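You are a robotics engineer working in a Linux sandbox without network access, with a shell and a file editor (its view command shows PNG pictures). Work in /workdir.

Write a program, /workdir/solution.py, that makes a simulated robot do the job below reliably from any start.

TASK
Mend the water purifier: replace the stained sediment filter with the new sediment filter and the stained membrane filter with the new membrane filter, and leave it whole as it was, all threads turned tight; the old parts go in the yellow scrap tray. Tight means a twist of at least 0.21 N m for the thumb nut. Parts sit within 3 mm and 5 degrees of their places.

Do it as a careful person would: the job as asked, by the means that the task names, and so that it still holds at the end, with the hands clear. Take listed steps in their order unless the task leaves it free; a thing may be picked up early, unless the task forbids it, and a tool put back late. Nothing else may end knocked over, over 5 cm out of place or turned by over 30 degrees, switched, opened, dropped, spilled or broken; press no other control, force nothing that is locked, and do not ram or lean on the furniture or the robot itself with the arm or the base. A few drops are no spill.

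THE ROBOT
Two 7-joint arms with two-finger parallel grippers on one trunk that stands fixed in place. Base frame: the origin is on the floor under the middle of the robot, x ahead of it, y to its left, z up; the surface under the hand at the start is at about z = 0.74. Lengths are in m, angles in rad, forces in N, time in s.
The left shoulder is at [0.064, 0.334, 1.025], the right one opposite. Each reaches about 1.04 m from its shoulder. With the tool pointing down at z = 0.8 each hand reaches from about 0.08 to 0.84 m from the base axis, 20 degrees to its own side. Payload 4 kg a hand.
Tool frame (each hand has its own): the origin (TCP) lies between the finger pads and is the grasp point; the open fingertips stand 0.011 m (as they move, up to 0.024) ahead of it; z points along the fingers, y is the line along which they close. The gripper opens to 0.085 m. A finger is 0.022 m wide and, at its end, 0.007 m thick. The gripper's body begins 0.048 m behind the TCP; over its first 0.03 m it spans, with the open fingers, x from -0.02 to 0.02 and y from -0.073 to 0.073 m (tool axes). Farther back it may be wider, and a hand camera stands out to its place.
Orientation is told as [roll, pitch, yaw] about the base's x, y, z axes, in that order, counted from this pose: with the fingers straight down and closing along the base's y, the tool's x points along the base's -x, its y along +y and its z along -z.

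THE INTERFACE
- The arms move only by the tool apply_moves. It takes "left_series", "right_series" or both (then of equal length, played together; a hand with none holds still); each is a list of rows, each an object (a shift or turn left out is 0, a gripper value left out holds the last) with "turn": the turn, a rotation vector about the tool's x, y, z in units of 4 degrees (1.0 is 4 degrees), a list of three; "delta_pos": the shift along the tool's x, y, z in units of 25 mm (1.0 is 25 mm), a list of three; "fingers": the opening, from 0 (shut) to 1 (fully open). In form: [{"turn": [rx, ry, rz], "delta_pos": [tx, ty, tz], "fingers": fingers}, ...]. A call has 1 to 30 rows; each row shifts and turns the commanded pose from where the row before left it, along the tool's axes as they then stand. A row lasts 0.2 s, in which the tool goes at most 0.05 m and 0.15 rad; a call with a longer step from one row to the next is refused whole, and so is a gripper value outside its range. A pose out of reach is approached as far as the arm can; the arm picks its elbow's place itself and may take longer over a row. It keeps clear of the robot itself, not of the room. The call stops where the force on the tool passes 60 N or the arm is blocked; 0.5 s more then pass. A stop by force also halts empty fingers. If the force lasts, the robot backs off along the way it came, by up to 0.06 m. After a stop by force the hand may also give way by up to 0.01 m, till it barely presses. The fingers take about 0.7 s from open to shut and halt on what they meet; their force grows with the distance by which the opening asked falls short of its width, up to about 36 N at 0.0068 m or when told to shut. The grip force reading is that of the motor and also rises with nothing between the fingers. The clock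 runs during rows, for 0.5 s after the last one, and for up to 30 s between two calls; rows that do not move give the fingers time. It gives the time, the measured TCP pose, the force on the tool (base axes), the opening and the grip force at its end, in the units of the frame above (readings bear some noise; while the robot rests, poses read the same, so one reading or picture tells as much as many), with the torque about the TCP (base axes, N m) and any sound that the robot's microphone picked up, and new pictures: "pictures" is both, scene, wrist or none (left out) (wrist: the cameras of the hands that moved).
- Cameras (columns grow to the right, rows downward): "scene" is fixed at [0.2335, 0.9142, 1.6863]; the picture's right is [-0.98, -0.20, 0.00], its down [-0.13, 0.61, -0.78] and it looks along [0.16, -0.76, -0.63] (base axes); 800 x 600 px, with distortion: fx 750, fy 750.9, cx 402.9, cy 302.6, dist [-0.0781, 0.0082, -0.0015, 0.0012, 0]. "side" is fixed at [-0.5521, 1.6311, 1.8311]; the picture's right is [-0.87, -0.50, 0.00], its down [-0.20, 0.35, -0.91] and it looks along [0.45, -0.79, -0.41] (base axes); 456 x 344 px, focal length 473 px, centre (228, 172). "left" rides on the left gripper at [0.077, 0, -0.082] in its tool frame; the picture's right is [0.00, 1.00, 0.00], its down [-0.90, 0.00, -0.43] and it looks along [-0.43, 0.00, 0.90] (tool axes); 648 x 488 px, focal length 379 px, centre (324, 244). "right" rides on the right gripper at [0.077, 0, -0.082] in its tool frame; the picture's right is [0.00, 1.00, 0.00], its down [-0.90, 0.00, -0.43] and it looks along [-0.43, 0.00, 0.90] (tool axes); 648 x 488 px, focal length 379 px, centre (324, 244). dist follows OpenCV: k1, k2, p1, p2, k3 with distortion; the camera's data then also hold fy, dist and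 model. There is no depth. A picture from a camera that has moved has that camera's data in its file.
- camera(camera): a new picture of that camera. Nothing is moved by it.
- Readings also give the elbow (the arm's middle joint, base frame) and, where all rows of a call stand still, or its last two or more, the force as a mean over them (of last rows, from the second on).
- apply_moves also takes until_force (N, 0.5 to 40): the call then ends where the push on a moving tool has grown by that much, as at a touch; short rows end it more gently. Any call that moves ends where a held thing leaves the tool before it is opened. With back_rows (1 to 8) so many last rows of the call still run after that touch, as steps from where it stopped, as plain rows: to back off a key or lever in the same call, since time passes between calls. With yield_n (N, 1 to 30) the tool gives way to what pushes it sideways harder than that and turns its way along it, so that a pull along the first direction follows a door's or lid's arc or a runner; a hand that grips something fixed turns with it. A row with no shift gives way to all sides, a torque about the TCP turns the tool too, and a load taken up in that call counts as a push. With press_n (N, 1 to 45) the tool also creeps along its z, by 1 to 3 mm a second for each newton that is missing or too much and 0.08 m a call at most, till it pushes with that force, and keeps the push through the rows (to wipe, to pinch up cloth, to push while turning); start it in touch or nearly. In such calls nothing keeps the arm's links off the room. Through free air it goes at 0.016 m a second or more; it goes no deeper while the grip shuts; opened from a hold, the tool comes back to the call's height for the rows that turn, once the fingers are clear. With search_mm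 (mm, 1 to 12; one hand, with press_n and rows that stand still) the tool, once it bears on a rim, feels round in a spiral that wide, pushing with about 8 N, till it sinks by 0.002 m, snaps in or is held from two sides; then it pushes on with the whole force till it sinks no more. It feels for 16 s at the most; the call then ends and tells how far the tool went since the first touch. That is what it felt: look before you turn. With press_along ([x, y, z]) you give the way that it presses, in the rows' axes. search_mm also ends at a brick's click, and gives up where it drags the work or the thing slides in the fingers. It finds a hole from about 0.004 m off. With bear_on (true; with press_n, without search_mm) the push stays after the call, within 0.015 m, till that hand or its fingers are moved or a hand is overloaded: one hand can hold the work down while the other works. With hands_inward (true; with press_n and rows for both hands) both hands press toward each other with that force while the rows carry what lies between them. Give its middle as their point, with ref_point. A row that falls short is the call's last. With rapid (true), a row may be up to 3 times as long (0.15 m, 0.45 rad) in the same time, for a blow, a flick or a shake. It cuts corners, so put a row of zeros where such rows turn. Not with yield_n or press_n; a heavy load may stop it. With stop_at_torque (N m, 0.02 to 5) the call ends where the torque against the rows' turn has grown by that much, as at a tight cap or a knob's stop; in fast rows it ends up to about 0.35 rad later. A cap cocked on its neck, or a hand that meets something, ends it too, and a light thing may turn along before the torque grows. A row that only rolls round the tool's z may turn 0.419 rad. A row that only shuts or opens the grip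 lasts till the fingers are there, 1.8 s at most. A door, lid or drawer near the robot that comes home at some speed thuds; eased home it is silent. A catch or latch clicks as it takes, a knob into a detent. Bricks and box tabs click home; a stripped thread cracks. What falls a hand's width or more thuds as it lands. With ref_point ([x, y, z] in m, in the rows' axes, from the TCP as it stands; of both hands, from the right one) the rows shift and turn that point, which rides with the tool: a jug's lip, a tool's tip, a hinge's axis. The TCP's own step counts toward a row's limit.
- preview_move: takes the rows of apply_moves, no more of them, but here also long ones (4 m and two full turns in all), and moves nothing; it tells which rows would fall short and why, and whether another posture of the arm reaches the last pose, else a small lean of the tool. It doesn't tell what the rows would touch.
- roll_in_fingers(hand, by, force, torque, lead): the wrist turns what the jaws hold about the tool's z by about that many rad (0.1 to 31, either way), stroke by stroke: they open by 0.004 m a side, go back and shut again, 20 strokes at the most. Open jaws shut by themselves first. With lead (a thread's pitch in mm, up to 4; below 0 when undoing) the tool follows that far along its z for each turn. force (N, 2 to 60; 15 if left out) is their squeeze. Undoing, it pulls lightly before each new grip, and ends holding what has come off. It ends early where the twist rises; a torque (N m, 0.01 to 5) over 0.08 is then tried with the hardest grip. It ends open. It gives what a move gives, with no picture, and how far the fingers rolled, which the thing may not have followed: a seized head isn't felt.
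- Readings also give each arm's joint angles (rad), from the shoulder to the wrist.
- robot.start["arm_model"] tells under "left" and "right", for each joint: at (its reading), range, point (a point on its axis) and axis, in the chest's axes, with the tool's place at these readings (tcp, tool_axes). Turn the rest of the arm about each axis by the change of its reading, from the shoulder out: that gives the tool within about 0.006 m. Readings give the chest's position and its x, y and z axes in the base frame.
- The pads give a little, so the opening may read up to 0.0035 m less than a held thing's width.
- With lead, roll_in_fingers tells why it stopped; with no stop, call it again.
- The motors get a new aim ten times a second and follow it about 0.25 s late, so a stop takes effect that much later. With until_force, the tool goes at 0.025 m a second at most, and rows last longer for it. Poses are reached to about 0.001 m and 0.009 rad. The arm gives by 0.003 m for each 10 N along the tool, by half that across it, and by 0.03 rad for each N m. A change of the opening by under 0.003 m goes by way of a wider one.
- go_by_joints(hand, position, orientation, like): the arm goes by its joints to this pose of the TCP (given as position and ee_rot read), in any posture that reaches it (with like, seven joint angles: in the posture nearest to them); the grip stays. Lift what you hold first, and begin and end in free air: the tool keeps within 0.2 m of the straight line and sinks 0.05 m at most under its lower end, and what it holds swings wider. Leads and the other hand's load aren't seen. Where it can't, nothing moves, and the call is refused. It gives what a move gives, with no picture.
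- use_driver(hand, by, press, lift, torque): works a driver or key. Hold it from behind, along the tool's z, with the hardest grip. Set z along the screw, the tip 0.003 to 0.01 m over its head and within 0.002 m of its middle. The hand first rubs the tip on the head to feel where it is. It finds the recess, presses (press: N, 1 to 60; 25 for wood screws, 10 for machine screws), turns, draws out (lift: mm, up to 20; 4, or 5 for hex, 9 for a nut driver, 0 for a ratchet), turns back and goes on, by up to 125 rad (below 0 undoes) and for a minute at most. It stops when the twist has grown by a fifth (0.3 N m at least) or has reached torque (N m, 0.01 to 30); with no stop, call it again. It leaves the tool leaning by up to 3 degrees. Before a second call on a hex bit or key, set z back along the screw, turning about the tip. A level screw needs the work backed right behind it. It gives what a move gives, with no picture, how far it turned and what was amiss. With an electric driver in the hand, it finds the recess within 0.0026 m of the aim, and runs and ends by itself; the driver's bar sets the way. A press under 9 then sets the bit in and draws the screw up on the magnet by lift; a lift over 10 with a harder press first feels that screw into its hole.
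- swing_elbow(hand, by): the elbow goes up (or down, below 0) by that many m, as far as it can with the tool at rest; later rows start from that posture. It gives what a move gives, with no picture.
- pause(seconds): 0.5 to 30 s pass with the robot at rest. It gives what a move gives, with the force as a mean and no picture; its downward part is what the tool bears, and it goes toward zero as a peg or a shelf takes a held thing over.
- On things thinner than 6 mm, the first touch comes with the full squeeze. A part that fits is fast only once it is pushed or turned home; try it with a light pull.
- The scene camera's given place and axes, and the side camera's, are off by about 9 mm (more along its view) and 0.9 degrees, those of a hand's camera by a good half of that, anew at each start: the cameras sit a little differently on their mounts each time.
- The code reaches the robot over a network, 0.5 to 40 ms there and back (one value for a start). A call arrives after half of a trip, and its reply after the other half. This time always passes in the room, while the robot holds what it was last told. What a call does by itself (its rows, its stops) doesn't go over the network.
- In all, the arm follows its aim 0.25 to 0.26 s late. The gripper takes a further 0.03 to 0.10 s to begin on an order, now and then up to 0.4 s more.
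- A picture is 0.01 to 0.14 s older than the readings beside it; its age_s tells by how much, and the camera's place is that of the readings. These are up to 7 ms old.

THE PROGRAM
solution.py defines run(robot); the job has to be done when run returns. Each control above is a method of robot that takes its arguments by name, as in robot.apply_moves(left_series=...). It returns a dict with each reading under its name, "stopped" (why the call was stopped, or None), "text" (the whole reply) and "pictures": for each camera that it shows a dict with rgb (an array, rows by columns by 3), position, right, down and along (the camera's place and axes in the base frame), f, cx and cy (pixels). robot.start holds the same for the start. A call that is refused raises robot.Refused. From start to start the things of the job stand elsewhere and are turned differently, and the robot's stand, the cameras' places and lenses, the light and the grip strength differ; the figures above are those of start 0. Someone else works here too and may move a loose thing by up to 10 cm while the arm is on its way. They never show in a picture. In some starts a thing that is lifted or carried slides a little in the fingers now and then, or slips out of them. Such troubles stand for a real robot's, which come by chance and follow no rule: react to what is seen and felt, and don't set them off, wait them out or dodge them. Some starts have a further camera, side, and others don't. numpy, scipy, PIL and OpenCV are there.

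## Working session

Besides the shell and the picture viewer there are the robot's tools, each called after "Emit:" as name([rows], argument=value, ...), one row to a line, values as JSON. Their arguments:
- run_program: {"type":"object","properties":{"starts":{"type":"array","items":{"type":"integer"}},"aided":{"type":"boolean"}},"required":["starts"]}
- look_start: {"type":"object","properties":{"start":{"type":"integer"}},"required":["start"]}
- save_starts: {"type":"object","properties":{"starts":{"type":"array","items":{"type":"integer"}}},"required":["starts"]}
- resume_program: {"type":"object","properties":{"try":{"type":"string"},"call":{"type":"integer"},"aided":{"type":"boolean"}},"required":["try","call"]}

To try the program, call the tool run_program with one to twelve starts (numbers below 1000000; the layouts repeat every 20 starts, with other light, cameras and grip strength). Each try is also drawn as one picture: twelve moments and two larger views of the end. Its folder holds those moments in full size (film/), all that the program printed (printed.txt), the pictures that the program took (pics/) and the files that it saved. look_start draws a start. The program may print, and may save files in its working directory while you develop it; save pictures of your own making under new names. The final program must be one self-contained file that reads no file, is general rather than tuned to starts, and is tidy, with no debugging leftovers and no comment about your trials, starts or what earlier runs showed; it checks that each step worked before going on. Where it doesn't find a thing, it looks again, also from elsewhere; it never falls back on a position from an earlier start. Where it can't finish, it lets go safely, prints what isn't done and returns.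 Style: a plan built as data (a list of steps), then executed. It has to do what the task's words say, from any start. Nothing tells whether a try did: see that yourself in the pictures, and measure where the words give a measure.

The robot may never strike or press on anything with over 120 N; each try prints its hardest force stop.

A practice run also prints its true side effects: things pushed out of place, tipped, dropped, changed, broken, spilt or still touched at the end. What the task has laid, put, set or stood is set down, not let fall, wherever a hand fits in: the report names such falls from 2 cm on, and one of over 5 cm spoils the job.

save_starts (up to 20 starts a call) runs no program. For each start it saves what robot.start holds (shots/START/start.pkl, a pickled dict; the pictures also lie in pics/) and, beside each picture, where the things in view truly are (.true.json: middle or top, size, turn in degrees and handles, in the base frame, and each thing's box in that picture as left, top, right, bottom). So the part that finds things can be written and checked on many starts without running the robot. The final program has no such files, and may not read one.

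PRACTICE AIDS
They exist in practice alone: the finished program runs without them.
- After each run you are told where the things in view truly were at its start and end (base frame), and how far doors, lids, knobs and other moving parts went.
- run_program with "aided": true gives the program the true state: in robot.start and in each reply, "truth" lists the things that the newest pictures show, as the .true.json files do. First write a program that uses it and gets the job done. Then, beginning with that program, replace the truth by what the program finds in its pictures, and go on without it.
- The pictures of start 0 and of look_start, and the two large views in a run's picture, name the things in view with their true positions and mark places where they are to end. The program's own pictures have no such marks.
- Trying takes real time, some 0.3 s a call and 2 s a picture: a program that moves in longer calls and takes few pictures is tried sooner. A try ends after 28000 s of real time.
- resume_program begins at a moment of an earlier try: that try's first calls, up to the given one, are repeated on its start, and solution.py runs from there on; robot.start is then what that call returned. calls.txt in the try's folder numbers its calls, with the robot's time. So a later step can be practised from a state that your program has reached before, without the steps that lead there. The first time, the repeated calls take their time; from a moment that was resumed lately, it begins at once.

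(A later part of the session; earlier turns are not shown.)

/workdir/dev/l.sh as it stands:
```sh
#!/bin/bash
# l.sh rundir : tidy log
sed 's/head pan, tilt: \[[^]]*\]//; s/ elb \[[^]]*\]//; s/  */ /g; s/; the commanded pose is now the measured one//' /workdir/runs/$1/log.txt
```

Emit:
run_program(starts=[1,4,7,14,2,5,9,13,15,3,6,10], aided=true)

```text
start 1: the program ran to its end; ended at 496 s after 200 calls; force stops 0; side effects: none; picture: runs/042_start1/film.png
truly, at the start (base frame, m): purifier base middle [0.518, -0.078, 0.829], turned -156.0 degrees; sediment filter middle [0.366, 0.105, 0.816], turned 93.0 degrees; carbon filter middle [0.552, -0.063, 0.846], turned -156.0 degrees; membrane filter middle [0.513, 0.149, 0.816], turned -25.0 degrees; polishing filter middle [0.414, -0.124, 0.846], turned -156.0 degrees; clamp plate middle [0.518, -0.078, 0.912], turned -156.0 degrees; link pipe middle [0.587, -0.047, 0.923], turned -156.0 degrees; link pipe middle [0.448, -0.109, 0.923], turned -156.0 degrees; thumb nut middle [0.664, -0.013, 0.914], turned -156.0 degrees; thumb nut middle [0.371, -0.143, 0.914], turned -156.0 degrees; stained sediment filter middle [0.622, -0.032, 0.846], turned -156.0 degrees; stained membrane filter middle [0.483, -0.093, 0.846], turned -156.0 degrees; scrap top [0.489, -0.3, 0.744], turned -85.0 degrees; yellow scrap tray middle [0.489, -0.3, 0.762], turned -85.0 degrees
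truly, at the end (base frame, m): purifier base middle [0.518, -0.078, 0.829], turned -156.0 degrees; sediment filter middle [0.366, 0.105, 0.816], turned 93.0 degrees; carbon filter middle [0.552, -0.063, 0.846], turned -156.0 degrees; membrane filter middle [0.513, 0.149, 0.816], turned -25.0 degrees; polishing filter middle [0.414, -0.124, 0.846], turned -156.0 degrees; clamp plate middle [0.518, -0.078, 0.912], turned -156.0 degrees; link pipe middle [0.587, -0.047, 0.923], turned -156.0 degrees; link pipe middle [0.72, -0.396, 0.772], turned 15.0 degrees; thumb nut middle [0.664, -0.013, 0.914], turned -156.0 degrees; thumb nut middle [0.371, -0.143, 0.914], turned -156.0 degrees; stained sediment filter middle [0.622, -0.032, 0.846], turned -156.0 degrees; stained membrane filter middle [0.483, -0.093, 0.846], turned -156.0 degrees; scrap top [0.489, -0.3, 0.744], turned -85.0 degrees; yellow scrap tray middle [0.489, -0.3, 0.762], turned -85.0 degrees; purifier leaflet middle [0.845, -0.117, 0.873], turned -91.0 degrees; orange gas can middle [0.46, 0.425, 0.805], turned -90.0 degrees
8 survey: go_by_joints was refused: it found no way there; nothing moved
86 dropped  second pipe 0 s=0.00 from [ 449.8 -108.8  959.6] call 41
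107 : lies at ([77, 0, 183], 0) kind 0 err [[1, 0, 0]]
137 : recovered second pipe 0
153 dropped  second pipe 1 s=1.00 from [433.   20.5 813.9] call 65
170 : lies at ([37, -124, 15], 0) kind 0 err [[-1, 0, 0]]
212 : recovered second pipe 1
223 dropped  second pipe 2 s=0.00 from [ 449.  -109.6  945.6] call 92
245 : lies at ([77, 0, 183], 0) kind 0 err [[1, 0, 0]]
271 : recovered second pipe 2
274 dropped  second pipe 3 s=0.17 from [445.6 -87.3 959.8] call 117
329 : lies at ([28, -79, 15], 180) kind 2 err [[0, 0, -1]]
442 the second pipe met something on its way down
460 the right arm fell short
484 the right hand met something on its way down
496 the second pipe slipped out of the fingers

start 4: the program ran to its end; ended at 366 s after 158 calls; force stops 0; side effects: wp filter0 is still touched; picture: runs/042_start4/film.png
truly, at the start (base frame, m): purifier base middle [0.52, -0.16, 0.829], turned -105.0 degrees; sediment filter middle [0.364, -0.157, 0.816], turned -22.0 degrees; carbon filter middle [0.53, -0.123, 0.846], turned -105.0 degrees; membrane filter middle [0.33, -0.006, 0.816], turned 20.0 degrees; polishing filter middle [0.49, -0.27, 0.846], turned -105.0 degrees; clamp plate middle [0.52, -0.16, 0.912], turned -105.0 degrees; link pipe middle [0.54, -0.086, 0.923], turned -105.0 degrees; link pipe middle [0.5, -0.233, 0.923], turned -105.0 degrees; thumb nut middle [0.562, -0.005, 0.914], turned -105.0 degrees; thumb nut middle [0.478, -0.314, 0.914], turned -105.0 degrees; stained sediment filter middle [0.55, -0.05, 0.846], turned -105.0 degrees; stained membrane filter middle [0.51, -0.196, 0.846], turned -105.0 degrees; scrap top [0.484, -0.456, 0.744], turned -83.0 degrees; purifier leaflet middle [0.752, -0.117, 0.873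], turned -85.0 degrees; black can cover middle [0.5, 0.205, 0.762], turned -90.0 degrees; blue lock grip middle [0.375, 0.19, 0.752], turned -90.0 degrees
truly, at the end (base frame, m): purifier base middle [0.52, -0.16, 0.829], turned -105.0 degrees; sediment filter middle [0.364, -0.156, 0.816], turned -22.0 degrees; carbon filter middle [0.53, -0.123, 0.846], turned -105.0 degrees; membrane filter middle [0.33, -0.006, 0.816], turned 20.0 degrees; polishing filter middle [0.49, -0.27, 0.846], turned -105.0 degrees; clamp plate middle [0.52, -0.16, 0.912], turned -105.0 degrees; link pipe middle [0.54, -0.086, 0.923], turned -105.0 degrees; link pipe middle [0.398, -0.173, 0.755], turned -132.0 degrees; thumb nut middle [0.562, -0.005, 0.914], turned -105.0 degrees; thumb nut middle [0.478, -0.314, 0.914], turned -105.0 degrees; stained sediment filter middle [0.55, -0.05, 0.846], turned -105.0 degrees; stained membrane filter middle [0.51, -0.196, 0.846], turned -105.0 degrees; scrap top [0.484, -0.456, 0.744], turned -83.0 degrees; yellow scrap tray middle [0.484, -0.456, 0.762], turned -83.0 degrees; purifier leaflet middle [0.752, -0.117, 0.873], turned -85.0 degrees; blue lock grip middle [0.375, 0.19, 0.752], turned -90.0 degrees
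82 dropped  second pipe 0 s=0.73 from [ 444.4 -108.4  960. ] call 41
100 : lies at ([-26, -103, 15], 0) kind 0 err [[0, 2, 0]]
191 : recovered second pipe 0
197 dropped  second pipe 1 s=1.00 from [424.5 -60.7 938. ] call 95
217 : lies at ([-70, -118, 15], 0) kind 0 err [[0, 1, 0]]
255 : recovered second pipe 1
258 dropped  second pipe 2 s=0.47 from [ 463.5 -150.8  962.1] call 121
275 : lies at ([45, -114, 15], 0) kind 0 err [[0, 1, 0]]
302 the right hand met something on its way down
323 the right hand met something on its way down
344 the right hand met something on its way down
366 the right hand met something on its way down

start 7: the program ran to its end; ended at 262 s after 110 calls; force stops 0; side effects: wp plate is still touched; picture: runs/042_start7/film.png
truly, at the start (base frame, m): purifier base middle [0.479, -0.105, 0.829], turned -131.0 degrees; sediment filter middle [0.467, 0.116, 0.816], turned 9.0 degrees; carbon filter middle [0.504, -0.076, 0.846], turned -131.0 degrees; membrane filter middle [0.507, 0.203, 0.816], turned -37.0 degrees; polishing filter middle [0.405, -0.191, 0.846], turned -131.0 degrees; clamp plate middle [0.479, -0.105, 0.912], turned -131.0 degrees; link pipe middle [0.528, -0.047, 0.923], turned -131.0 degrees; link pipe middle [0.429, -0.163, 0.923], turned -131.0 degrees; thumb nut middle [0.583, 0.016, 0.914], turned -131.0 degrees; thumb nut middle [0.375, -0.226, 0.914], turned -131.0 degrees; stained sediment filter middle [0.553, -0.018, 0.846], turned -131.0 degrees; stained membrane filter middle [0.454, -0.134, 0.846], turned -131.0 degrees; scrap top [0.425, -0.392, 0.744], turned -92.0 degrees; purifier leaflet middle [0.788, 0.084, 0.873], turned -87.0 degrees; black can cover middle [0.55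, 0.305, 0.762], turned -90.0 degrees; yellow scrap tray middle [0.425, -0.392, 0.762], turned -92.0 degrees
truly, at the end (base frame, m): purifier base middle [0.479, -0.105, 0.829], turned -131.0 degrees; sediment filter middle [0.467, 0.116, 0.816], turned 9.0 degrees; carbon filter middle [0.504, -0.076, 0.846], turned -131.0 degrees; membrane filter middle [0.507, 0.203, 0.816], turned -37.0 degrees; polishing filter middle [0.405, -0.191, 0.846], turned -131.0 degrees; clamp plate middle [0.479, -0.105, 0.912], turned -131.0 degrees; link pipe middle [0.528, -0.047, 0.923], turned -131.0 degrees; link pipe middle [0.472, -0.187, 0.785], turned -121.0 degrees; thumb nut middle [0.583, 0.016, 0.914], turned -131.0 degrees; thumb nut middle [0.375, -0.226, 0.914], turned -131.0 degrees; stained sediment filter middle [0.553, -0.018, 0.846], turned -131.0 degrees; stained membrane filter middle [0.454, -0.134, 0.846], turned -131.0 degrees; scrap top [0.425, -0.392, 0.744], turned -92.0 degrees; yellow scrap tray middle [0.425, -0.392, 0.762], turned -92.0 degrees; orange gas can middle [0.41, 0.425, 0.805], turned -90.0 degrees; green battery middle [0.355, 0.36, 0.765], turned -90.0 degrees
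92 dropped  second pipe 0 s=0.00 from [ 429.3 -162.4  934.3] call 41
112 : lies at ([76, 1, 183], 0) kind 0 err [[-1, 1, 0]]
142 : recovered second pipe 0
146 dropped  second pipe 1 s=0.35 from [ 468.8 -186.1  961.1] call 65
164 : lies at ([67, 48, 45], 0) kind 0 err [[1, 0, 1]]
195 the right hand met something on its way down
216 the right hand met something on its way down
242 the right hand met something on its way down
262 the right hand met something on its way down

start 14: the program ran to its end; ended at 194 s after 74 calls; force stops 0; side effects: wp plate is still touched; picture: runs/042_start14/film.png
truly, at the start (base frame, m): purifier base middle [0.444, -0.081, 0.829], turned -47.0 degrees; sediment filter middle [0.321, 0.194, 0.816], turned 6.0 degrees; carbon filter middle [0.418, -0.053, 0.846], turned -47.0 degrees; membrane filter middle [0.433, 0.149, 0.816], turned -111.0 degrees; polishing filter middle [0.522, -0.164, 0.846], turned -47.0 degrees; clamp plate middle [0.444, -0.081, 0.912], turned -47.0 degrees; link pipe middle [0.392, -0.025, 0.923], turned -47.0 degrees; link pipe middle [0.496, -0.136, 0.923], turned -47.0 degrees; thumb nut middle [0.334, 0.036, 0.914], turned -47.0 degrees; thumb nut middle [0.553, -0.197, 0.914], turned -47.0 degrees; stained sediment filter middle [0.366, 0.003, 0.846], turned -47.0 degrees; stained membrane filter middle [0.47, -0.108, 0.846], turned -47.0 degrees; scrap top [0.425, -0.369, 0.744], turned -107.0 degrees; yellow scrap tray middle [0.425, -0.369, 0.762], turned -107.0 degrees; blue lock grip middle [0.425, 0.29, 0.752], turned -90.0 degrees; black can cover middle [0.55, 0.305, 0.762], turned -90.0 degrees
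truly, at the end (base frame, m): purifier base middle [0.444, -0.081, 0.829], turned -47.0 degrees; sediment filter middle [0.321, 0.194, 0.816], turned 6.0 degrees; carbon filter middle [0.418, -0.053, 0.846], turned -47.0 degrees; membrane filter middle [0.433, 0.149, 0.816], turned -111.0 degrees; polishing filter middle [0.522, -0.164, 0.846], turned -47.0 degrees; clamp plate middle [0.444, -0.08, 0.912], turned -47.0 degrees; link pipe middle [0.392, -0.025, 0.923], turned -47.0 degrees; link pipe middle [0.52, -0.088, 0.785], turned -58.0 degrees; thumb nut middle [0.334, 0.036, 0.914], turned -47.0 degrees; thumb nut middle [0.553, -0.197, 0.914], turned -47.0 degrees; stained sediment filter middle [0.366, 0.003, 0.846], turned -47.0 degrees; stained membrane filter middle [0.47, -0.108, 0.846], turned -47.0 degrees; scrap top [0.425, -0.369, 0.744], turned -107.0 degrees; purifier leaflet middle [0.767, -0.009, 0.873], turned -94.0 degrees; yellow scrap tray middle [0.425, -0.369, 0.762], turned -107.0 degrees; orange gas can middle [0.41, 0.425, 0.805], turned -90.0 degrees
96 dropped  second pipe 0 s=0.40 from [520.2 -84.8 959.9] call 41
112 : lies at ([58, 51, 45], 0) kind 0 err [[-3, 0, 0]]
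140 the right hand met something on its way down
157 the right arm fell short
176 the right hand met something on its way down
194 the right hand met something on its way down

start 2: the program ran to its end; ended at 460 s after 234 calls; force stops 0; side effects: none; picture: runs/042_start2/film.png
truly, at the start (base frame, m): purifier base middle [0.42, -0.062, 0.829], turned -86.0 degrees; sediment filter middle [0.584, -0.053, 0.816], turned -85.0 degrees; carbon filter middle [0.417, -0.024, 0.846], turned -86.0 degrees; membrane filter middle [0.607, 0.123, 0.816], turned -86.0 degrees; polishing filter middle [0.428, -0.175, 0.846], turned -86.0 degrees; clamp plate middle [0.42, -0.062, 0.912], turned -86.0 degrees; link pipe middle [0.414, 0.014, 0.923], turned -86.0 degrees; link pipe middle [0.426, -0.137, 0.923], turned -86.0 degrees; thumb nut middle [0.407, 0.098, 0.914], turned -86.0 degrees; thumb nut middle [0.432, -0.221, 0.914], turned -86.0 degrees; stained sediment filter middle [0.411, 0.052, 0.846], turned -86.0 degrees; stained membrane filter middle [0.423, -0.099, 0.846], turned -86.0 degrees; scrap top [0.434, -0.374, 0.744], turned -99.0 degrees
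truly, at the end (base frame, m): purifier base middle [0.42, -0.062, 0.829], turned -86.0 degrees; sediment filter middle [0.584, -0.053, 0.816], turned -85.0 degrees; carbon filter middle [0.417, -0.024, 0.846], turned -86.0 degrees; membrane filter middle [0.607, 0.123, 0.816], turned -86.0 degrees; polishing filter middle [0.429, -0.175, 0.846], turned -86.0 degrees; clamp plate middle [0.42, -0.061, 0.912], turned -86.0 degrees; link pipe middle [0.414, 0.014, 0.923], turned -85.0 degrees; link pipe middle [0.524, 0.047, 0.755], turned -90.0 degrees; thumb nut middle [0.407, 0.098, 0.914], turned -86.0 degrees; thumb nut middle [0.383, -0.272, 0.749], turned -91.0 degrees; stained sediment filter middle [0.411, 0.052, 0.846], turned -86.0 degrees; stained membrane filter middle [0.423, -0.099, 0.846], turned -86.0 degrees; scrap top [0.433, -0.376, 0.744], turned -98.0 degrees; yellow scrap tray middle [0.433, -0.376, 0.762], turned -98.0 degrees; orange gas can middle [0.46, 0.425, 0.805], turned -90.0 degrees; green battery middle [0.405, 0.36, 0.765], turned -90.0 degrees
286 dropped  second nut 0 s=0.90 from [ 537.6 -214.4  959.5] call 174
334 : lies at ([207, -53, 9], 180) kind 0 err [[2, -1, 0]]
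349 the second nut is not where it was
374 : lies at ([207, -53, 9], 180) kind 2 err [[0, 0, 0]]
404 the right hand met something on its way down
420 the second nut is not where it was
445 : lies at ([207, -53, 9], 180) kind 2 err [[0, 0, 0]]
460 the second nut is not where it was

start 5: the program ran to its end; ended at 409 s after 195 calls; force stops 0; side effects: wp nut1 on the floor; picture: runs/042_start5/film.png
truly, at the start (base frame, m): purifier base middle [0.491, -0.079, 0.829], turned -97.0 degrees; sediment filter middle [0.41, 0.231, 0.816], turned 1.0 degrees; carbon filter middle [0.495, -0.041, 0.846], turned -97.0 degrees; membrane filter middle [0.593, 0.203, 0.816], turned -111.0 degrees; polishing filter middle [0.477, -0.192, 0.846], turned -97.0 degrees; clamp plate middle [0.491, -0.079, 0.912], turned -97.0 degrees; link pipe middle [0.499, -0.003, 0.923], turned -97.0 degrees; link pipe middle [0.482, -0.154, 0.923], turned -97.0 degrees; thumb nut middle [0.509, 0.08, 0.914], turned -97.0 degrees; thumb nut middle [0.472, -0.238, 0.914], turned -97.0 degrees; stained sediment filter middle [0.504, 0.034, 0.846], turned -97.0 degrees; stained membrane filter middle [0.486, -0.116, 0.846], turned -97.0 degrees; scrap top [0.485, -0.368, 0.744], turned -83.0 degrees; yellow scrap tray middle [0.485, -0.368, 0.762], turned -83.0 degrees; black can cover middle [0.55, 0.305, 0.762], turned -90.0 degrees; yellow spark button middle [0.33, 0.295, 0.753], turned -90.0 degrees
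truly, at the end (base frame, m): purifier base middle [0.491, -0.079, 0.829], turned -97.0 degrees; sediment filter middle [0.41, 0.231, 0.816], turned 1.0 degrees; carbon filter middle [0.495, -0.041, 0.846], turned -97.0 degrees; membrane filter middle [0.593, 0.203, 0.816], turned -111.0 degrees; polishing filter middle [0.477, -0.192, 0.846], turned -97.0 degrees; clamp plate middle [0.491, -0.079, 0.912], turned -97.0 degrees; link pipe middle [0.499, -0.003, 0.923], turned -97.0 degrees; link pipe middle [0.335, 0.137, 0.755], turned 0.0 degrees; thumb nut middle [0.509, 0.08, 0.914], turned -97.0 degrees; stained sediment filter middle [0.504, 0.034, 0.846], turned -97.0 degrees; stained membrane filter middle [0.486, -0.117, 0.846], turned -97.0 degrees; scrap top [0.485, -0.368, 0.744], turned -83.0 degrees; orange gas can middle [0.41, 0.425, 0.805], turned -90.0 degrees; yellow scrap tray middle [0.485, -0.368, 0.762], turned -83.0 degrees; green battery middle [0.355, 0.36, 0.765], turned -90.0 degrees; pot support middle [0.333, 0.535, 0.764], turned 0.0 degrees
256 dropped  second nut 0 s=0.94 from [ 367.2 -155.5  960.6] call 131
274 : lies at ([87, -119, 9], 0) kind 0 err [[1, -1, 0]]
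309 : recovered second nut 0
313 dropped  second nut 1 s=0.25 from [ 444.6 -216.5  961.8] call 156
409 : lies at ([-113, 184, -731], 0) LOST
409 the second nut is nowhere to be seen

start 9: the program ran to its end; ended at 601 s after 272 calls; force stops 0; side effects: none; picture: runs/042_start9/film.png
truly, at the start (base frame, m): purifier base middle [0.413, -0.071, 0.829], turned -59.0 degrees; sediment filter middle [0.354, 0.172, 0.816], turned -88.0 degrees; carbon filter middle [0.393, -0.038, 0.846], turned -59.0 degrees; membrane filter middle [0.46, 0.204, 0.816], turned 21.0 degrees; polishing filter middle [0.473, -0.168, 0.846], turned -59.0 degrees; clamp plate middle [0.413, -0.071, 0.912], turned -59.0 degrees; link pipe middle [0.374, -0.006, 0.923], turned -59.0 degrees; link pipe middle [0.453, -0.135, 0.923], turned -59.0 degrees; thumb nut middle [0.33, 0.066, 0.914], turned -59.0 degrees; thumb nut middle [0.497, -0.207, 0.914], turned -59.0 degrees; stained sediment filter middle [0.354, 0.027, 0.846], turned -59.0 degrees; stained membrane filter middle [0.433, -0.103, 0.846], turned -59.0 degrees; scrap top [0.488, -0.367, 0.744], turned -102.0 degrees; yellow scrap tray middle [0.488, -0.367, 0.762], turned -102.0 degrees; yellow spark button middle [0.33, 0.295, 0.753], turned -90.0 degrees; blue lock grip middle [0.425, 0.29, 0.752], turned -90.0 degrees
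truly, at the end (base frame, m): purifier base middle [0.413, -0.071, 0.829], turned -59.0 degrees; sediment filter middle [0.354, 0.172, 0.816], turned -88.0 degrees; carbon filter middle [0.393, -0.038, 0.846], turned -59.0 degrees; membrane filter middle [0.46, 0.204, 0.816], turned 21.0 degrees; polishing filter middle [0.473, -0.168, 0.846], turned -59.0 degrees; clamp plate middle [0.413, -0.071, 0.912], turned -59.0 degrees; link pipe middle [0.374, -0.006, 0.923], turned -59.0 degrees; link pipe middle [0.352, -0.188, 0.755], turned -60.0 degrees; thumb nut middle [0.33, 0.066, 0.914], turned -59.0 degrees; thumb nut middle [0.497, -0.203, 0.923], turned 116.0 degrees; stained sediment filter middle [0.354, 0.027, 0.846], turned -59.0 degrees; stained membrane filter middle [0.433, -0.103, 0.846], turned -59.0 degrees; scrap top [0.488, -0.367, 0.744], turned -102.0 degrees; orange gas can middle [0.41, 0.425, 0.805], turned -90.0 degrees; yellow scrap tray middle [0.488, -0.367, 0.762], turned -102.0 degrees; green battery middle [0.355, 0.36, 0.765], turned -90.0 degrees
263 dropped  second nut 0 s=0.94 from [ 572.4 -111.9  959.9] call 132
281 : lies at ([120, 115, 9], 0) kind 0 err [[0, 0, 0]]
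316 : recovered second nut 0
319 dropped  second nut 1 s=0.84 from [ 564.1 -122.2  962.5] call 158
401 : lies at ([-2, 259, 9], 0) kind 0 err [[0, -1, 0]]
498 : recovered second nut 1
504 dropped  second nut 2 s=0.00 from [ 496.9 -206.2  936.5] call 233
601 : lies at ([157, 2, 183], 26) LOST
601 the second nut is nowhere to be seen

start 13: the program ran to its end; ended at 683 s after 376 calls; force stops 0; side effects: none; picture: runs/042_start13/film.png
truly, at the start (base frame, m): purifier base middle [0.506, -0.091, 0.829], turned -88.0 degrees; sediment filter middle [0.469, 0.183, 0.816], turned 13.0 degrees; carbon filter middle [0.505, -0.053, 0.846], turned -88.0 degrees; membrane filter middle [0.337, -0.007, 0.816], turned -155.0 degrees; polishing filter middle [0.509, -0.205, 0.846], turned -88.0 degrees; clamp plate middle [0.506, -0.091, 0.912], turned -88.0 degrees; link pipe middle [0.504, -0.015, 0.923], turned -88.0 degrees; link pipe middle [0.508, -0.167, 0.923], turned -88.0 degrees; thumb nut middle [0.502, 0.069, 0.914], turned -88.0 degrees; thumb nut middle [0.511, -0.251, 0.914], turned -88.0 degrees; stained sediment filter middle [0.503, 0.023, 0.846], turned -88.0 degrees; stained membrane filter middle [0.507, -0.129, 0.846], turned -88.0 degrees; scrap top [0.559, -0.372, 0.744], turned -93.0 degrees
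truly, at the end (base frame, m): purifier base middle [0.506, -0.091, 0.829], turned -88.0 degrees; sediment filter middle [0.469, 0.183, 0.816], turned 13.0 degrees; carbon filter middle [0.505, -0.053, 0.846], turned -88.0 degrees; membrane filter middle [0.337, -0.007, 0.816], turned -155.0 degrees; polishing filter middle [0.509, -0.205, 0.846], turned -88.0 degrees; clamp plate middle [0.388, -0.241, 0.757], turned -90.0 degrees; link pipe middle [0.623, -0.106, 0.755], turned -90.0 degrees; link pipe middle [0.361, 0.093, 0.755], turned -60.0 degrees; thumb nut middle [0.307, 0.183, 0.749], turned -43.0 degrees; thumb nut middle [0.631, -0.223, 0.749], turned 82.0 degrees; stained sediment filter middle [0.503, 0.023, 0.846], turned -88.0 degrees; stained membrane filter middle [0.507, -0.129, 0.846], turned -88.0 degrees; scrap top [0.559, -0.372, 0.744], turned -93.0 degrees; orange gas can middle [0.41, 0.425, 0.805], turned -90.0 degrees; green battery middle [0.355, 0.36, 0.765], turned -90.0 degrees; pot support middle [0.333, 0.535, 0.764], turned 0.0 degrees
496 dropped  clamp plate 0 s=0.73 from [ 418.9 -200.6  961. ] call 293
513 : lies at ([110, -96, 17], 0) kind 0 err [[0, -1, 0]]
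552 : recovered clamp plate 0
558 dropped  clamp plate 1 s=0.00 from [506.3 -91.1 920.8] call 319
577 : lies at ([-1, 0, 172], 0) kind 0 err [[0, -1, 0]]
606 : recovered clamp plate 1
610 dropped  clamp plate 2 s=0.00 from [506.1 -91.8 930.7] call 343
628 : lies at ([0, 0, 172], 0) kind 0 err [[0, 0, 0]]
658 : recovered clamp plate 2
683 The purifier is mended.

start 15: the program ran to its end; ended at 685 s after 351 calls; force stops 0; side effects: none; picture: runs/042_start15/film.png
truly, at the start (base frame, m): purifier base middle [0.513, -0.142, 0.829], turned -99.0 degrees; sediment filter middle [0.396, 0.141, 0.816], turned -132.0 degrees; carbon filter middle [0.519, -0.104, 0.846], turned -99.0 degrees; membrane filter middle [0.528, 0.111, 0.816], turned 20.0 degrees; polishing filter middle [0.496, -0.254, 0.846], turned -99.0 degrees; clamp plate middle [0.513, -0.142, 0.912], turned -99.0 degrees; link pipe middle [0.524, -0.066, 0.923], turned -99.0 degrees; link pipe middle [0.502, -0.217, 0.923], turned -99.0 degrees; thumb nut middle [0.537, 0.017, 0.914], turned -99.0 degrees; thumb nut middle [0.489, -0.3, 0.914], turned -99.0 degrees; stained sediment filter middle [0.53, -0.029, 0.846], turned -99.0 degrees; stained membrane filter middle [0.507, -0.179, 0.846], turned -99.0 degrees; scrap top [0.375, -0.441, 0.744], turned -94.0 degrees; blue lock grip middle [0.425, 0.24, 0.752], turned -90.0 degrees; yellow scrap tray middle [0.375, -0.441, 0.762], turned -94.0 degrees; black can cover middle [0.55, 0.255, 0.762], turned -90.0 degrees
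truly, at the end (base frame, m): purifier base middle [0.513, -0.142, 0.829], turned -99.0 degrees; sediment filter middle [0.396, 0.141, 0.816], turned -132.0 degrees; carbon filter middle [0.519, -0.104, 0.846], turned -99.0 degrees; membrane filter middle [0.528, 0.111, 0.816], turned 20.0 degrees; polishing filter middle [0.496, -0.254, 0.846], turned -99.0 degrees; clamp plate middle [0.37, -0.117, 0.757], turned -90.0 degrees; link pipe middle [0.613, -0.232, 0.755], turned -105.0 degrees; link pipe middle [0.613, -0.358, 0.755], turned -120.0 degrees; thumb nut middle [0.298, 0.11, 0.749], turned 53.0 degrees; thumb nut middle [0.676, -0.376, 0.749], turned -52.0 degrees; stained sediment filter middle [0.53, -0.029, 0.846], turned -99.0 degrees; stained membrane filter middle [0.507, -0.179, 0.846], turned -99.0 degrees; scrap top [0.375, -0.441, 0.744], turned -94.0 degrees; orange gas can middle [0.41, 0.375, 0.805], turned -90.0 degrees; green battery middle [0.355, 0.31, 0.765], turned -90.0 degrees; gas knob middle [0.315, 0.375, 0.749], turned -20.0 degrees
486 dropped  clamp plate 0 s=1.00 from [ 369.3 -114.9  846.8] call 265
506 : lies at ([-7, -146, 17], 0) kind 0 err [[0, 0, 0]]
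544 : recovered clamp plate 0
547 dropped  clamp plate 1 s=0.68 from [ 416.1 -122.9  961.5] call 291
566 : lies at ([-1, -104, 17], 0) kind 0 err [[0, 0, 0]]
604 : recovered clamp plate 1
610 dropped  clamp plate 2 s=0.00 from [ 512.8 -142.1  931.7] call 317
628 : lies at ([2, 0, 172], 0) kind 0 err [[0, 2, 0]]
658 : recovered clamp plate 2
685 The purifier is mended.

start 3: the program ran to its end; ended at 1106 s after 500 calls; force stops 0; side effects: wp filter0 is still touched; wp spent2 was dropped, not set down; picture: runs/042_start3/film.png
truly, at the start (base frame, m): purifier base middle [0.463, -0.13, 0.829], turned -131.0 degrees; sediment filter middle [0.257, -0.034, 0.816], turned 173.0 degrees; carbon filter middle [0.488, -0.101, 0.846], turned -131.0 degrees; membrane filter middle [0.304, 0.128, 0.816], turned -134.0 degrees; polishing filter middle [0.389, -0.216, 0.846], turned -131.0 degrees; clamp plate middle [0.463, -0.13, 0.912], turned -131.0 degrees; link pipe middle [0.513, -0.072, 0.923], turned -131.0 degrees; link pipe middle [0.414, -0.187, 0.923], turned -131.0 degrees; thumb nut middle [0.568, -0.008, 0.914], turned -131.0 degrees; thumb nut middle [0.359, -0.251, 0.914], turned -131.0 degrees; stained sediment filter middle [0.538, -0.043, 0.846], turned -131.0 degrees; stained membrane filter middle [0.439, -0.158, 0.846], turned -131.0 degrees; scrap top [0.467, -0.42, 0.744], turned -95.0 degrees; black can cover middle [0.5, 0.255, 0.762], turned -90.0 degrees; blue lock grip middle [0.375, 0.24, 0.752], turned -90.0 degrees; yellow scrap tray middle [0.467, -0.42, 0.762], turned -95.0 degrees
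truly, at the end (base frame, m): purifier base middle [0.463, -0.129, 0.829], turned -131.0 degrees; sediment filter middle [0.244, -0.032, 0.816], turned 174.0 degrees; carbon filter middle [0.488, -0.101, 0.846], turned -131.0 degrees; membrane filter middle [0.304, 0.128, 0.816], turned -134.0 degrees; polishing filter middle [0.389, -0.216, 0.846], turned -131.0 degrees; clamp plate middle [0.422, 0.01, 0.757], turned -135.0 degrees; link pipe middle [0.559, -0.216, 0.755], turned -105.0 degrees; link pipe middle [0.496, -0.269, 0.755], turned -105.0 degrees; thumb nut middle [0.407, 0.11, 0.749], turned -152.0 degrees; thumb nut middle [0.633, -0.452, 0.754], turned -125.0 degrees; stained sediment filter middle [0.538, -0.043, 0.846], turned -131.0 degrees; stained membrane filter middle [0.296, -0.023, 0.77], turned -173.0 degrees; yellow spark button middle [0.28, 0.245, 0.753], turned -90.0 degrees; blue lock grip middle [0.375, 0.24, 0.752], turned -90.0 degrees; green battery middle [0.305, 0.31, 0.765], turned -90.0 degrees; orange gas can middle [0.36, 0.375, 0.805], turned -90.0 degrees
546 dropped  stained membrane filter 0 s=1.00 from [ 594.  -305.2  856.4] call 283
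595 : lies at ([7, 312, 26], 90) kind 1 err [[0, 1, 0]]
629 the right hand met something on its way down
658 the right hand met something on its way down
688 the right hand met something on its way down
859 : lies at ([46, 224, 76], 0) kind 0 err [[0, 0, 0]]
895 : recovered stained membrane filter 0
901 dropped  stained membrane filter 1 s=0.87 from [269.3  12.3 961.2] call 423
919 : lies at ([-45, -264, 76], 0) kind 0 err [[1, 0, 0]]
951 : recovered stained membrane filter 1
957 dropped  stained membrane filter 2 s=0.27 from [ 386.4 -103.8  961.1] call 449
1005 : lies at ([29, -196, 30], 96) kind 1 err [[0, 0, 0]]
1032 the right hand met something on its way down
1056 the right hand met something on its way down
1081 the right hand met something on its way down
1106 the right hand met something on its way down

start 6: the program ran to its end; ended at 344 s after 138 calls; force stops 0; side effects: none; picture: runs/042_start6/film.png
truly, at the start (base frame, m): purifier base middle [0.57, -0.176, 0.829], turned -58.0 degrees; sediment filter middle [0.365, -0.027, 0.816], turned -127.0 degrees; carbon filter middle [0.549, -0.144, 0.846], turned -58.0 degrees; membrane filter middle [0.599, 0.056, 0.816], turned -176.0 degrees; polishing filter middle [0.63, -0.272, 0.846], turned -58.0 degrees; clamp plate middle [0.57, -0.176, 0.912], turned -58.0 degrees; link pipe middle [0.529, -0.112, 0.923], turned -58.0 degrees; link pipe middle [0.61, -0.24, 0.923], turned -58.0 degrees; thumb nut middle [0.484, -0.041, 0.914], turned -58.0 degrees; thumb nut middle [0.655, -0.311, 0.914], turned -58.0 degrees; stained sediment filter middle [0.509, -0.08, 0.846], turned -58.0 degrees; stained membrane filter middle [0.59, -0.208, 0.846], turned -58.0 degrees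; scrap top [0.535, -0.459, 0.744], turned -96.0 degrees; black can cover middle [0.6, 0.205, 0.762], turned -90.0 degrees; blue lock grip middle [0.475, 0.19, 0.752], turned -90.0 degrees; yellow spark button middle [0.38, 0.195, 0.753], turned -90.0 degrees
truly, at the end (base frame, m): purifier base middle [0.57, -0.176, 0.829], turned -58.0 degrees; sediment filter middle [0.062, -0.186, 0.071], turned -48.0 degrees; carbon filter middle [0.549, -0.144, 0.846], turned -58.0 degrees; membrane filter middle [0.599, 0.056, 0.816], turned -176.0 degrees; polishing filter middle [0.63, -0.272, 0.846], turned -58.0 degrees; clamp plate middle [0.57, -0.176, 0.912], turned -58.0 degrees; link pipe middle [0.529, -0.112, 0.923], turned -58.0 degrees; link pipe middle [0.61, -0.24, 0.923], turned -58.0 degrees; thumb nut middle [0.484, -0.041, 0.914], turned -58.0 degrees; thumb nut middle [0.655, -0.311, 0.914], turned -58.0 degrees; stained sediment filter middle [0.509, -0.08, 0.846], turned -58.0 degrees; stained membrane filter middle [0.59, -0.208, 0.846], turned -58.0 degrees; scrap top [0.535, -0.459, 0.744], turned -96.0 degrees; orange gas can middle [0.46, 0.325, 0.805], turned -90.0 degrees; pot support middle [0.383, 0.435, 0.764], turned 0.0 degrees; pot support middle [0.383, 0.485, 0.764], turned 0.0 degrees
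96 dropped  new sediment filter 0 s=1.00 from [ 396.6 -150.9  813.9] call 43
113 : lies at ([-114, -133, 76], 0) kind 0 err [[0, 0, 0]]
149 : recovered new sediment filter 0
152 dropped  new sediment filter 1 s=1.00 from [ 396.4 -151.7  955.5] call 71
344 : lies at ([-262, -435, -669], 90) LOST
344 the new sediment filter is nowhere to be seen

start 10: the program ran to its end; ended at 1081 s after 527 calls; force stops 0; side effects: none; picture: runs/042_start10/film.png
truly, at the start (base frame, m): purifier base middle [0.528, -0.059, 0.829], turned -123.0 degrees; sediment filter middle [0.373, 0.222, 0.816], turned -87.0 degrees; carbon filter middle [0.549, -0.027, 0.846], turned -123.0 degrees; membrane filter middle [0.333, -0.123, 0.816], turned -177.0 degrees; polishing filter middle [0.465, -0.154, 0.846], turned -123.0 degrees; clamp plate middle [0.528, -0.059, 0.912], turned -123.0 degrees; link pipe middle [0.57, 0.004, 0.923], turned -123.0 degrees; link pipe middle [0.486, -0.123, 0.923], turned -123.0 degrees; thumb nut middle [0.616, 0.074, 0.914], turned -123.0 degrees; thumb nut middle [0.44, -0.193, 0.914], turned -123.0 degrees; stained sediment filter middle [0.591, 0.036, 0.846], turned -123.0 degrees; stained membrane filter middle [0.507, -0.091, 0.846], turned -123.0 degrees; scrap top [0.487, -0.363, 0.744], turned -84.0 degrees; blue lock grip middle [0.425, 0.29, 0.752], turned -90.0 degrees; yellow spark button middle [0.33, 0.295, 0.753], turned -90.0 degrees; black can cover middle [0.55, 0.305, 0.762], turned -90.0 degrees
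truly, at the end (base frame, m): purifier base middle [0.528, -0.059, 0.829], turned -123.0 degrees; sediment filter middle [0.373, 0.222, 0.816], turned -87.0 degrees; carbon filter middle [0.549, -0.027, 0.846], turned -123.0 degrees; membrane filter middle [0.333, -0.123, 0.816], turned -177.0 degrees; polishing filter middle [0.465, -0.154, 0.846], turned -123.0 degrees; clamp plate middle [0.671, -0.287, 0.757], turned -93.0 degrees; link pipe middle [0.406, 0.021, 0.755], turned -60.0 degrees; link pipe middle [0.343, -0.007, 0.755], turned -60.0 degrees; thumb nut middle [0.505, 0.119, 0.749], turned 92.0 degrees; thumb nut middle [0.574, -0.198, 0.749], turned -23.0 degrees; stained sediment filter middle [0.591, 0.036, 0.846], turned -123.0 degrees; stained membrane filter middle [0.316, 0.102, 0.816], turned -120.0 degrees; scrap top [0.487, -0.363, 0.744], turned -84.0 degrees; orange gas can middle [0.41, 0.425, 0.805], turned -90.0 degrees; green battery middle [0.355, 0.36, 0.765], turned -90.0 degrees; pot support middle [0.333, 0.535, 0.764], turned 0.0 degrees
580 dropped  stained membrane filter 0 s=0.03 from [500.2 -85.5 959.2] call 323
629 : lies at ([-3, 125, 26], 90) kind 1 err [[-1, 0, 0]]
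663 the right hand met something on its way down
702 the right hand met something on its way down
735 the right hand met something on its way down
900 : lies at ([-66, -123, 76], 0) kind 0 err [[-1, 1, 0]]
933 : recovered stained membrane filter 0
944 dropped  stained membrane filter 1 s=0.00 from [506.3 -90.5 831.6] call 466
962 : lies at ([38, 1, 106], 0) kind 0 err [[-1, 0, 0]]
994 : recovered stained membrane filter 1
1005 dropped  stained membrane filter 2 s=0.00 from [506.3 -90.4 808.6] call 493
1023 : lies at ([38, 1, 106], 0) kind 0 err [[0, 0, 0]]
1054 : recovered stained membrane filter 2
1081 The purifier is mended.
```

```bash
cd /workdir && echo == 10; dev/l.sh 042_start10 | awk '$2>628 && $2<790' | grep -v " fit \|LOOK" | cut -c1-150 | grep -B1 -A0 "PRINT\|grip" | grep -v "^--" | head -36; echo == 2;  dev/l.sh 042_start2 | awk '$2>334 && $2<422' | grep -v "LOOK" | awk '!/ fit / || /nut.* sup (0.[5-9]|1)/' | cut -c1-150 | head -40
```

```text
== 10
 342 628.9 PRINT on purpose: lies at ([-3, 125, 26], 90) kind 1 err [[-1, 0, 0]]
 344 646.5 r joints [ 628.8 -118.9 1070.2] rot [0.0, 0.002, -1.619] F [-0.3, 0.6, -0.3] M [0.0, -0.02, 0.02] w 0.0803
 345 647.6 r grip [ 628.8 -118.9 1070.2] rot [0.0, 0.002, -1.619] F [-1.0, 1.0, 0.5] M [0.03, -0.01, -0.03] w 0.0591
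 354 663.4 r rows20 until_force=5 [ 588.7 -116.5 851.7] rot [0.452, 0.007, -1.618] F [-0.4, -0.6, -0.1] M [0.08, 0.03, 0.04] w 0.0591 FORCE
 354 663.4 PRINT fumble: the right hand met something on its way down
 358 681.2 r joints [ 628.2 -118.6 1070.7] rot [-0.003, 0.0, 1.523] F [0.8, -0.7, -0.3] M [-0.01, 0.0, -0.03] w 0.0591
 359 681.9 r grip [ 628.4 -118.8 1070.3] rot [-0.002, 0.0, 1.523] F [-0.3, -0.3, -0.6] M [-0.01, -0.01, 0.01] w 0.0591
 368 701.6 r rows20 until_force=5 [ 626.9 -119.3 772.3] rot [-0.452, 0.002, 1.522] F [1.0, -0.3, -0.3] M [0.0, 0.01, 0.02] w 0.0591 FORCE
 368 701.6 PRINT fumble: the right hand met something on its way down
 372 718.4 r joints [ 628.1 -118.7 1070.3] rot [0.0, -0.002, -1.625] F [0.5, 0.3, -0.4] M [0.0, -0.02, 0.04] w 0.0591
 373 719.1 r grip [ 628.1 -118.8 1070.1] rot [0.0, -0.002, -1.625] F [-0.3, 0.3, -0.1] M [0.0, 0.01, -0.02] w 0.0591
 382 734.8 r rows20 until_force=5 [ 589.3 -115.9 851.5] rot [0.448, 0.009, -1.616] F [-0.7, 0.0, -0.3] M [0.03, 0.01, 0.01] w 0.0591 FORCE
 382 734.8 PRINT fumble: the right hand met something on its way down
 386 750.8 r joints [ 632.1 -118.6 1070.1] rot [-0.003, 0.0, 1.529] F [-0.1, 0.3, -0.7] M [0.01, -0.04, -0.01] w 0.0591
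 387 751.7 r grip [ 633. -118.5 1069.7] rot [-0.003, 0.0, 1.518] F [0.4, -0.2, -0.7] M [-0.02, -0.02, 0.01] w 0.0801
 395 768.6 r rows20 until_force=5 [ 632.8 -118.6 768.6] rot [-0.003, 0.0, 1.52] F [0.3, -0.4, -0.3] M [0.0, 0.0, 0.02] w 0.0801
 396 770.3 r grip [ 633.3 -118.6 770.5] rot [-0.005, 0.0, 1.518] F [0.3, -0.5, 1.8] M [0.08, -0.11, 0.01] w 0.0508
== 2
 195 347.2 r joints [ 384.6 -273.1 988.3] rot [-0.002, 0.0, 1.487] F [0.2, -1.0, -0.6] M [0.02, 0.02, -0.03] w 0.0437 
 196 348.0 r grip [ 384.7 -273.2 988.3] rot [-0.002, 0.0, 1.487] F [-0.3, 0.1, -0.1] M [-0.01, -0.02, -0.02] w 0.0437 
 198 349.0 PRINT fumble: the second nut is not where it was
 199 361.2 r joints [ 332.1 -227.9 1039.6] rot [0.002, 0.0, -0.719] F [-0.1, -0.7, 0.0] M [0.0, 0.02, 0.0] w 0.0437 
 202 367.6 r joints [ 432.4 -222.5 1039.8] rot [0.0, -0.003, -2.316] F [-0.1, -0.4, -0.4] M [0.01, 0.0, 0.0] w 0.0437 
 205 373.0 r joints [ 434.6 -322.3 1039.4] rot [0.002, -0.002, 2.362] F [-0.6, 0.1, -0.8] M [-0.01, 0.0, 0.01] w 0.0437 
 207 374.0 fit second nut sup 0.68 moved [-0.1 0.5 -0. ] at [ 384.9 -273.5 740. ] -95.1 err [ 1.9 -1.5 -0.3] 0.0 tilt 180
 207 374.0 fit second nut sup 0.77 moved [ -2.8 -1.1 -12.5] at [ 382.2 -272.1 735.5] -95.1 err [-0. -0.1 -4.8] 0.0 tilt 180
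 207 374.0 fit second nut sup 0.52 moved [ -9.2 -1.4 -14.4] at [ 423.8 -221.4 890.6] -95.1 err [ 40.5 50.7 150.3] 0.0 tilt 180
 207 374.0 fit second nut' sup 0.59 moved [ 2.2 -5.7 -9.7] at [ 387.2 -276.7 738.3] 133.6 err [ 3.2 -3. 4. ] 44.6 tilt 180
 207 374.0 fit second nut'' sup 0.71 moved [1.1 2.2 0. ] at [ 383.1 -271.8 740. ] -95.1 err [ 0.1 0.2 -0.2] 0.0 tilt 180
 207 374.0 fit second nut'' sup 0.82 moved [ 1. 2.1 -6.5] at [ 383. -271.9 741.5] -95.0 err [ 0.5 -0.2 1.2] 0.0 tilt 180
 207 374.0 fit second nut'' sup 0.55 moved [ 7.3 5.7 32.2] at [ 362.3 -304.3 780.2] -95.5 err [-22.2 -33. 39.8] 0.0 tilt 180
 207 374.0 fit second nut'' sup 0.50 moved [ 0.7 -0.3 4.2] at [ 361.7 -304.3 779.2] -95.1 err [-22.1 -32.7 38.9] 0.0 tilt 180
 207 374.0 PRINT on purpose: lies at ([207, -53, 9], 180) kind 2 err [[0, 0, 0]]
 208 391.4 r joints [ 383.1 -271.8 987.8] rot [0.0, -0.002, -1.398] F [-0.1, 0.6, -0.4] M [-0.02, -0.01, -0.01] w 0.0437 
 209 392.1 r grip [ 383.1 -271.9 987.8] rot [0.0, -0.002, -1.398] F [-0.7, 1.3, -0.1] M [-0.01, 0.0, 0.02] w 0.0437 
 211 393.1 fit second nut'' sup 0.77 moved [ 0.6 -2.8 -0. ] at [ 383.7 -274.6 740. ] -95.1 err [ 0.7 -2.6 -0.2] 0.0 tilt 180
 212 398.8 r rows25 until_force=5 [ 383.2 -274.5 865. ] rot [0.0, -0.002, -1.398] F [-0.1, 0.3, -0.2] M [0.0, -0.03, 0.0] w 0.0437 
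 214 399.8 fit second nut'' sup 0.62 moved [-0.3 2.1 -0. ] at [ 383.4 -272.5 740. ] -95.1 err [ 0.4 -0.5 -0.2] 0.0 tilt 180
 214 399.8 fit second nut'' sup 0.57 moved [ 0.1 0.1 -0. ] at [ 383.5 -272.5 740. ] -95.1 err [ 0.5 -0.5 -0.2] 0.0 tilt 180
 215 400.9 r rows1 [ 383.9 -272.4 865.3] rot [0.0, -0.002, -1.398] F [0.0, -0.2, -0.1] M [-0.01, -0.05, -0.02] w 0.0437 
 216 404.1 r rows20 until_force=5 [ 383.5 -272.3 805.6] rot [0.0, -0.002, -1.398] F [1.0, 0.2, 0.1] M [-0.03, -0.03, 0.02] w 0.0437 FORCE
 216 404.1 PRINT fumble: the right hand met something on its way down
 217 406.3 r rows8 [ 382.7 -272.6 990.8] rot [0.003, 0.0, -1.398] F [-0.4, 0.0, 0.7] M [0.04, -0.01, 0.03] w 0.0437 
 218 417.8 r joints [ 383.6 -272.4 987.7] rot [-0.002, 0.0, 1.485] F [0.1, -0.7, 0.2] M [0.0, 0.01, 0.0] w 0.0437 
 219 418.5 r grip [ 383.6 -272.4 987.7] rot [-0.002, 0.0, 1.485] F [1.2, 0.7, -0.4] M [0.01, -0.02, -0.01] w 0.0437 
 221 419.5 PRINT fumble: the second nut is not where it was
```

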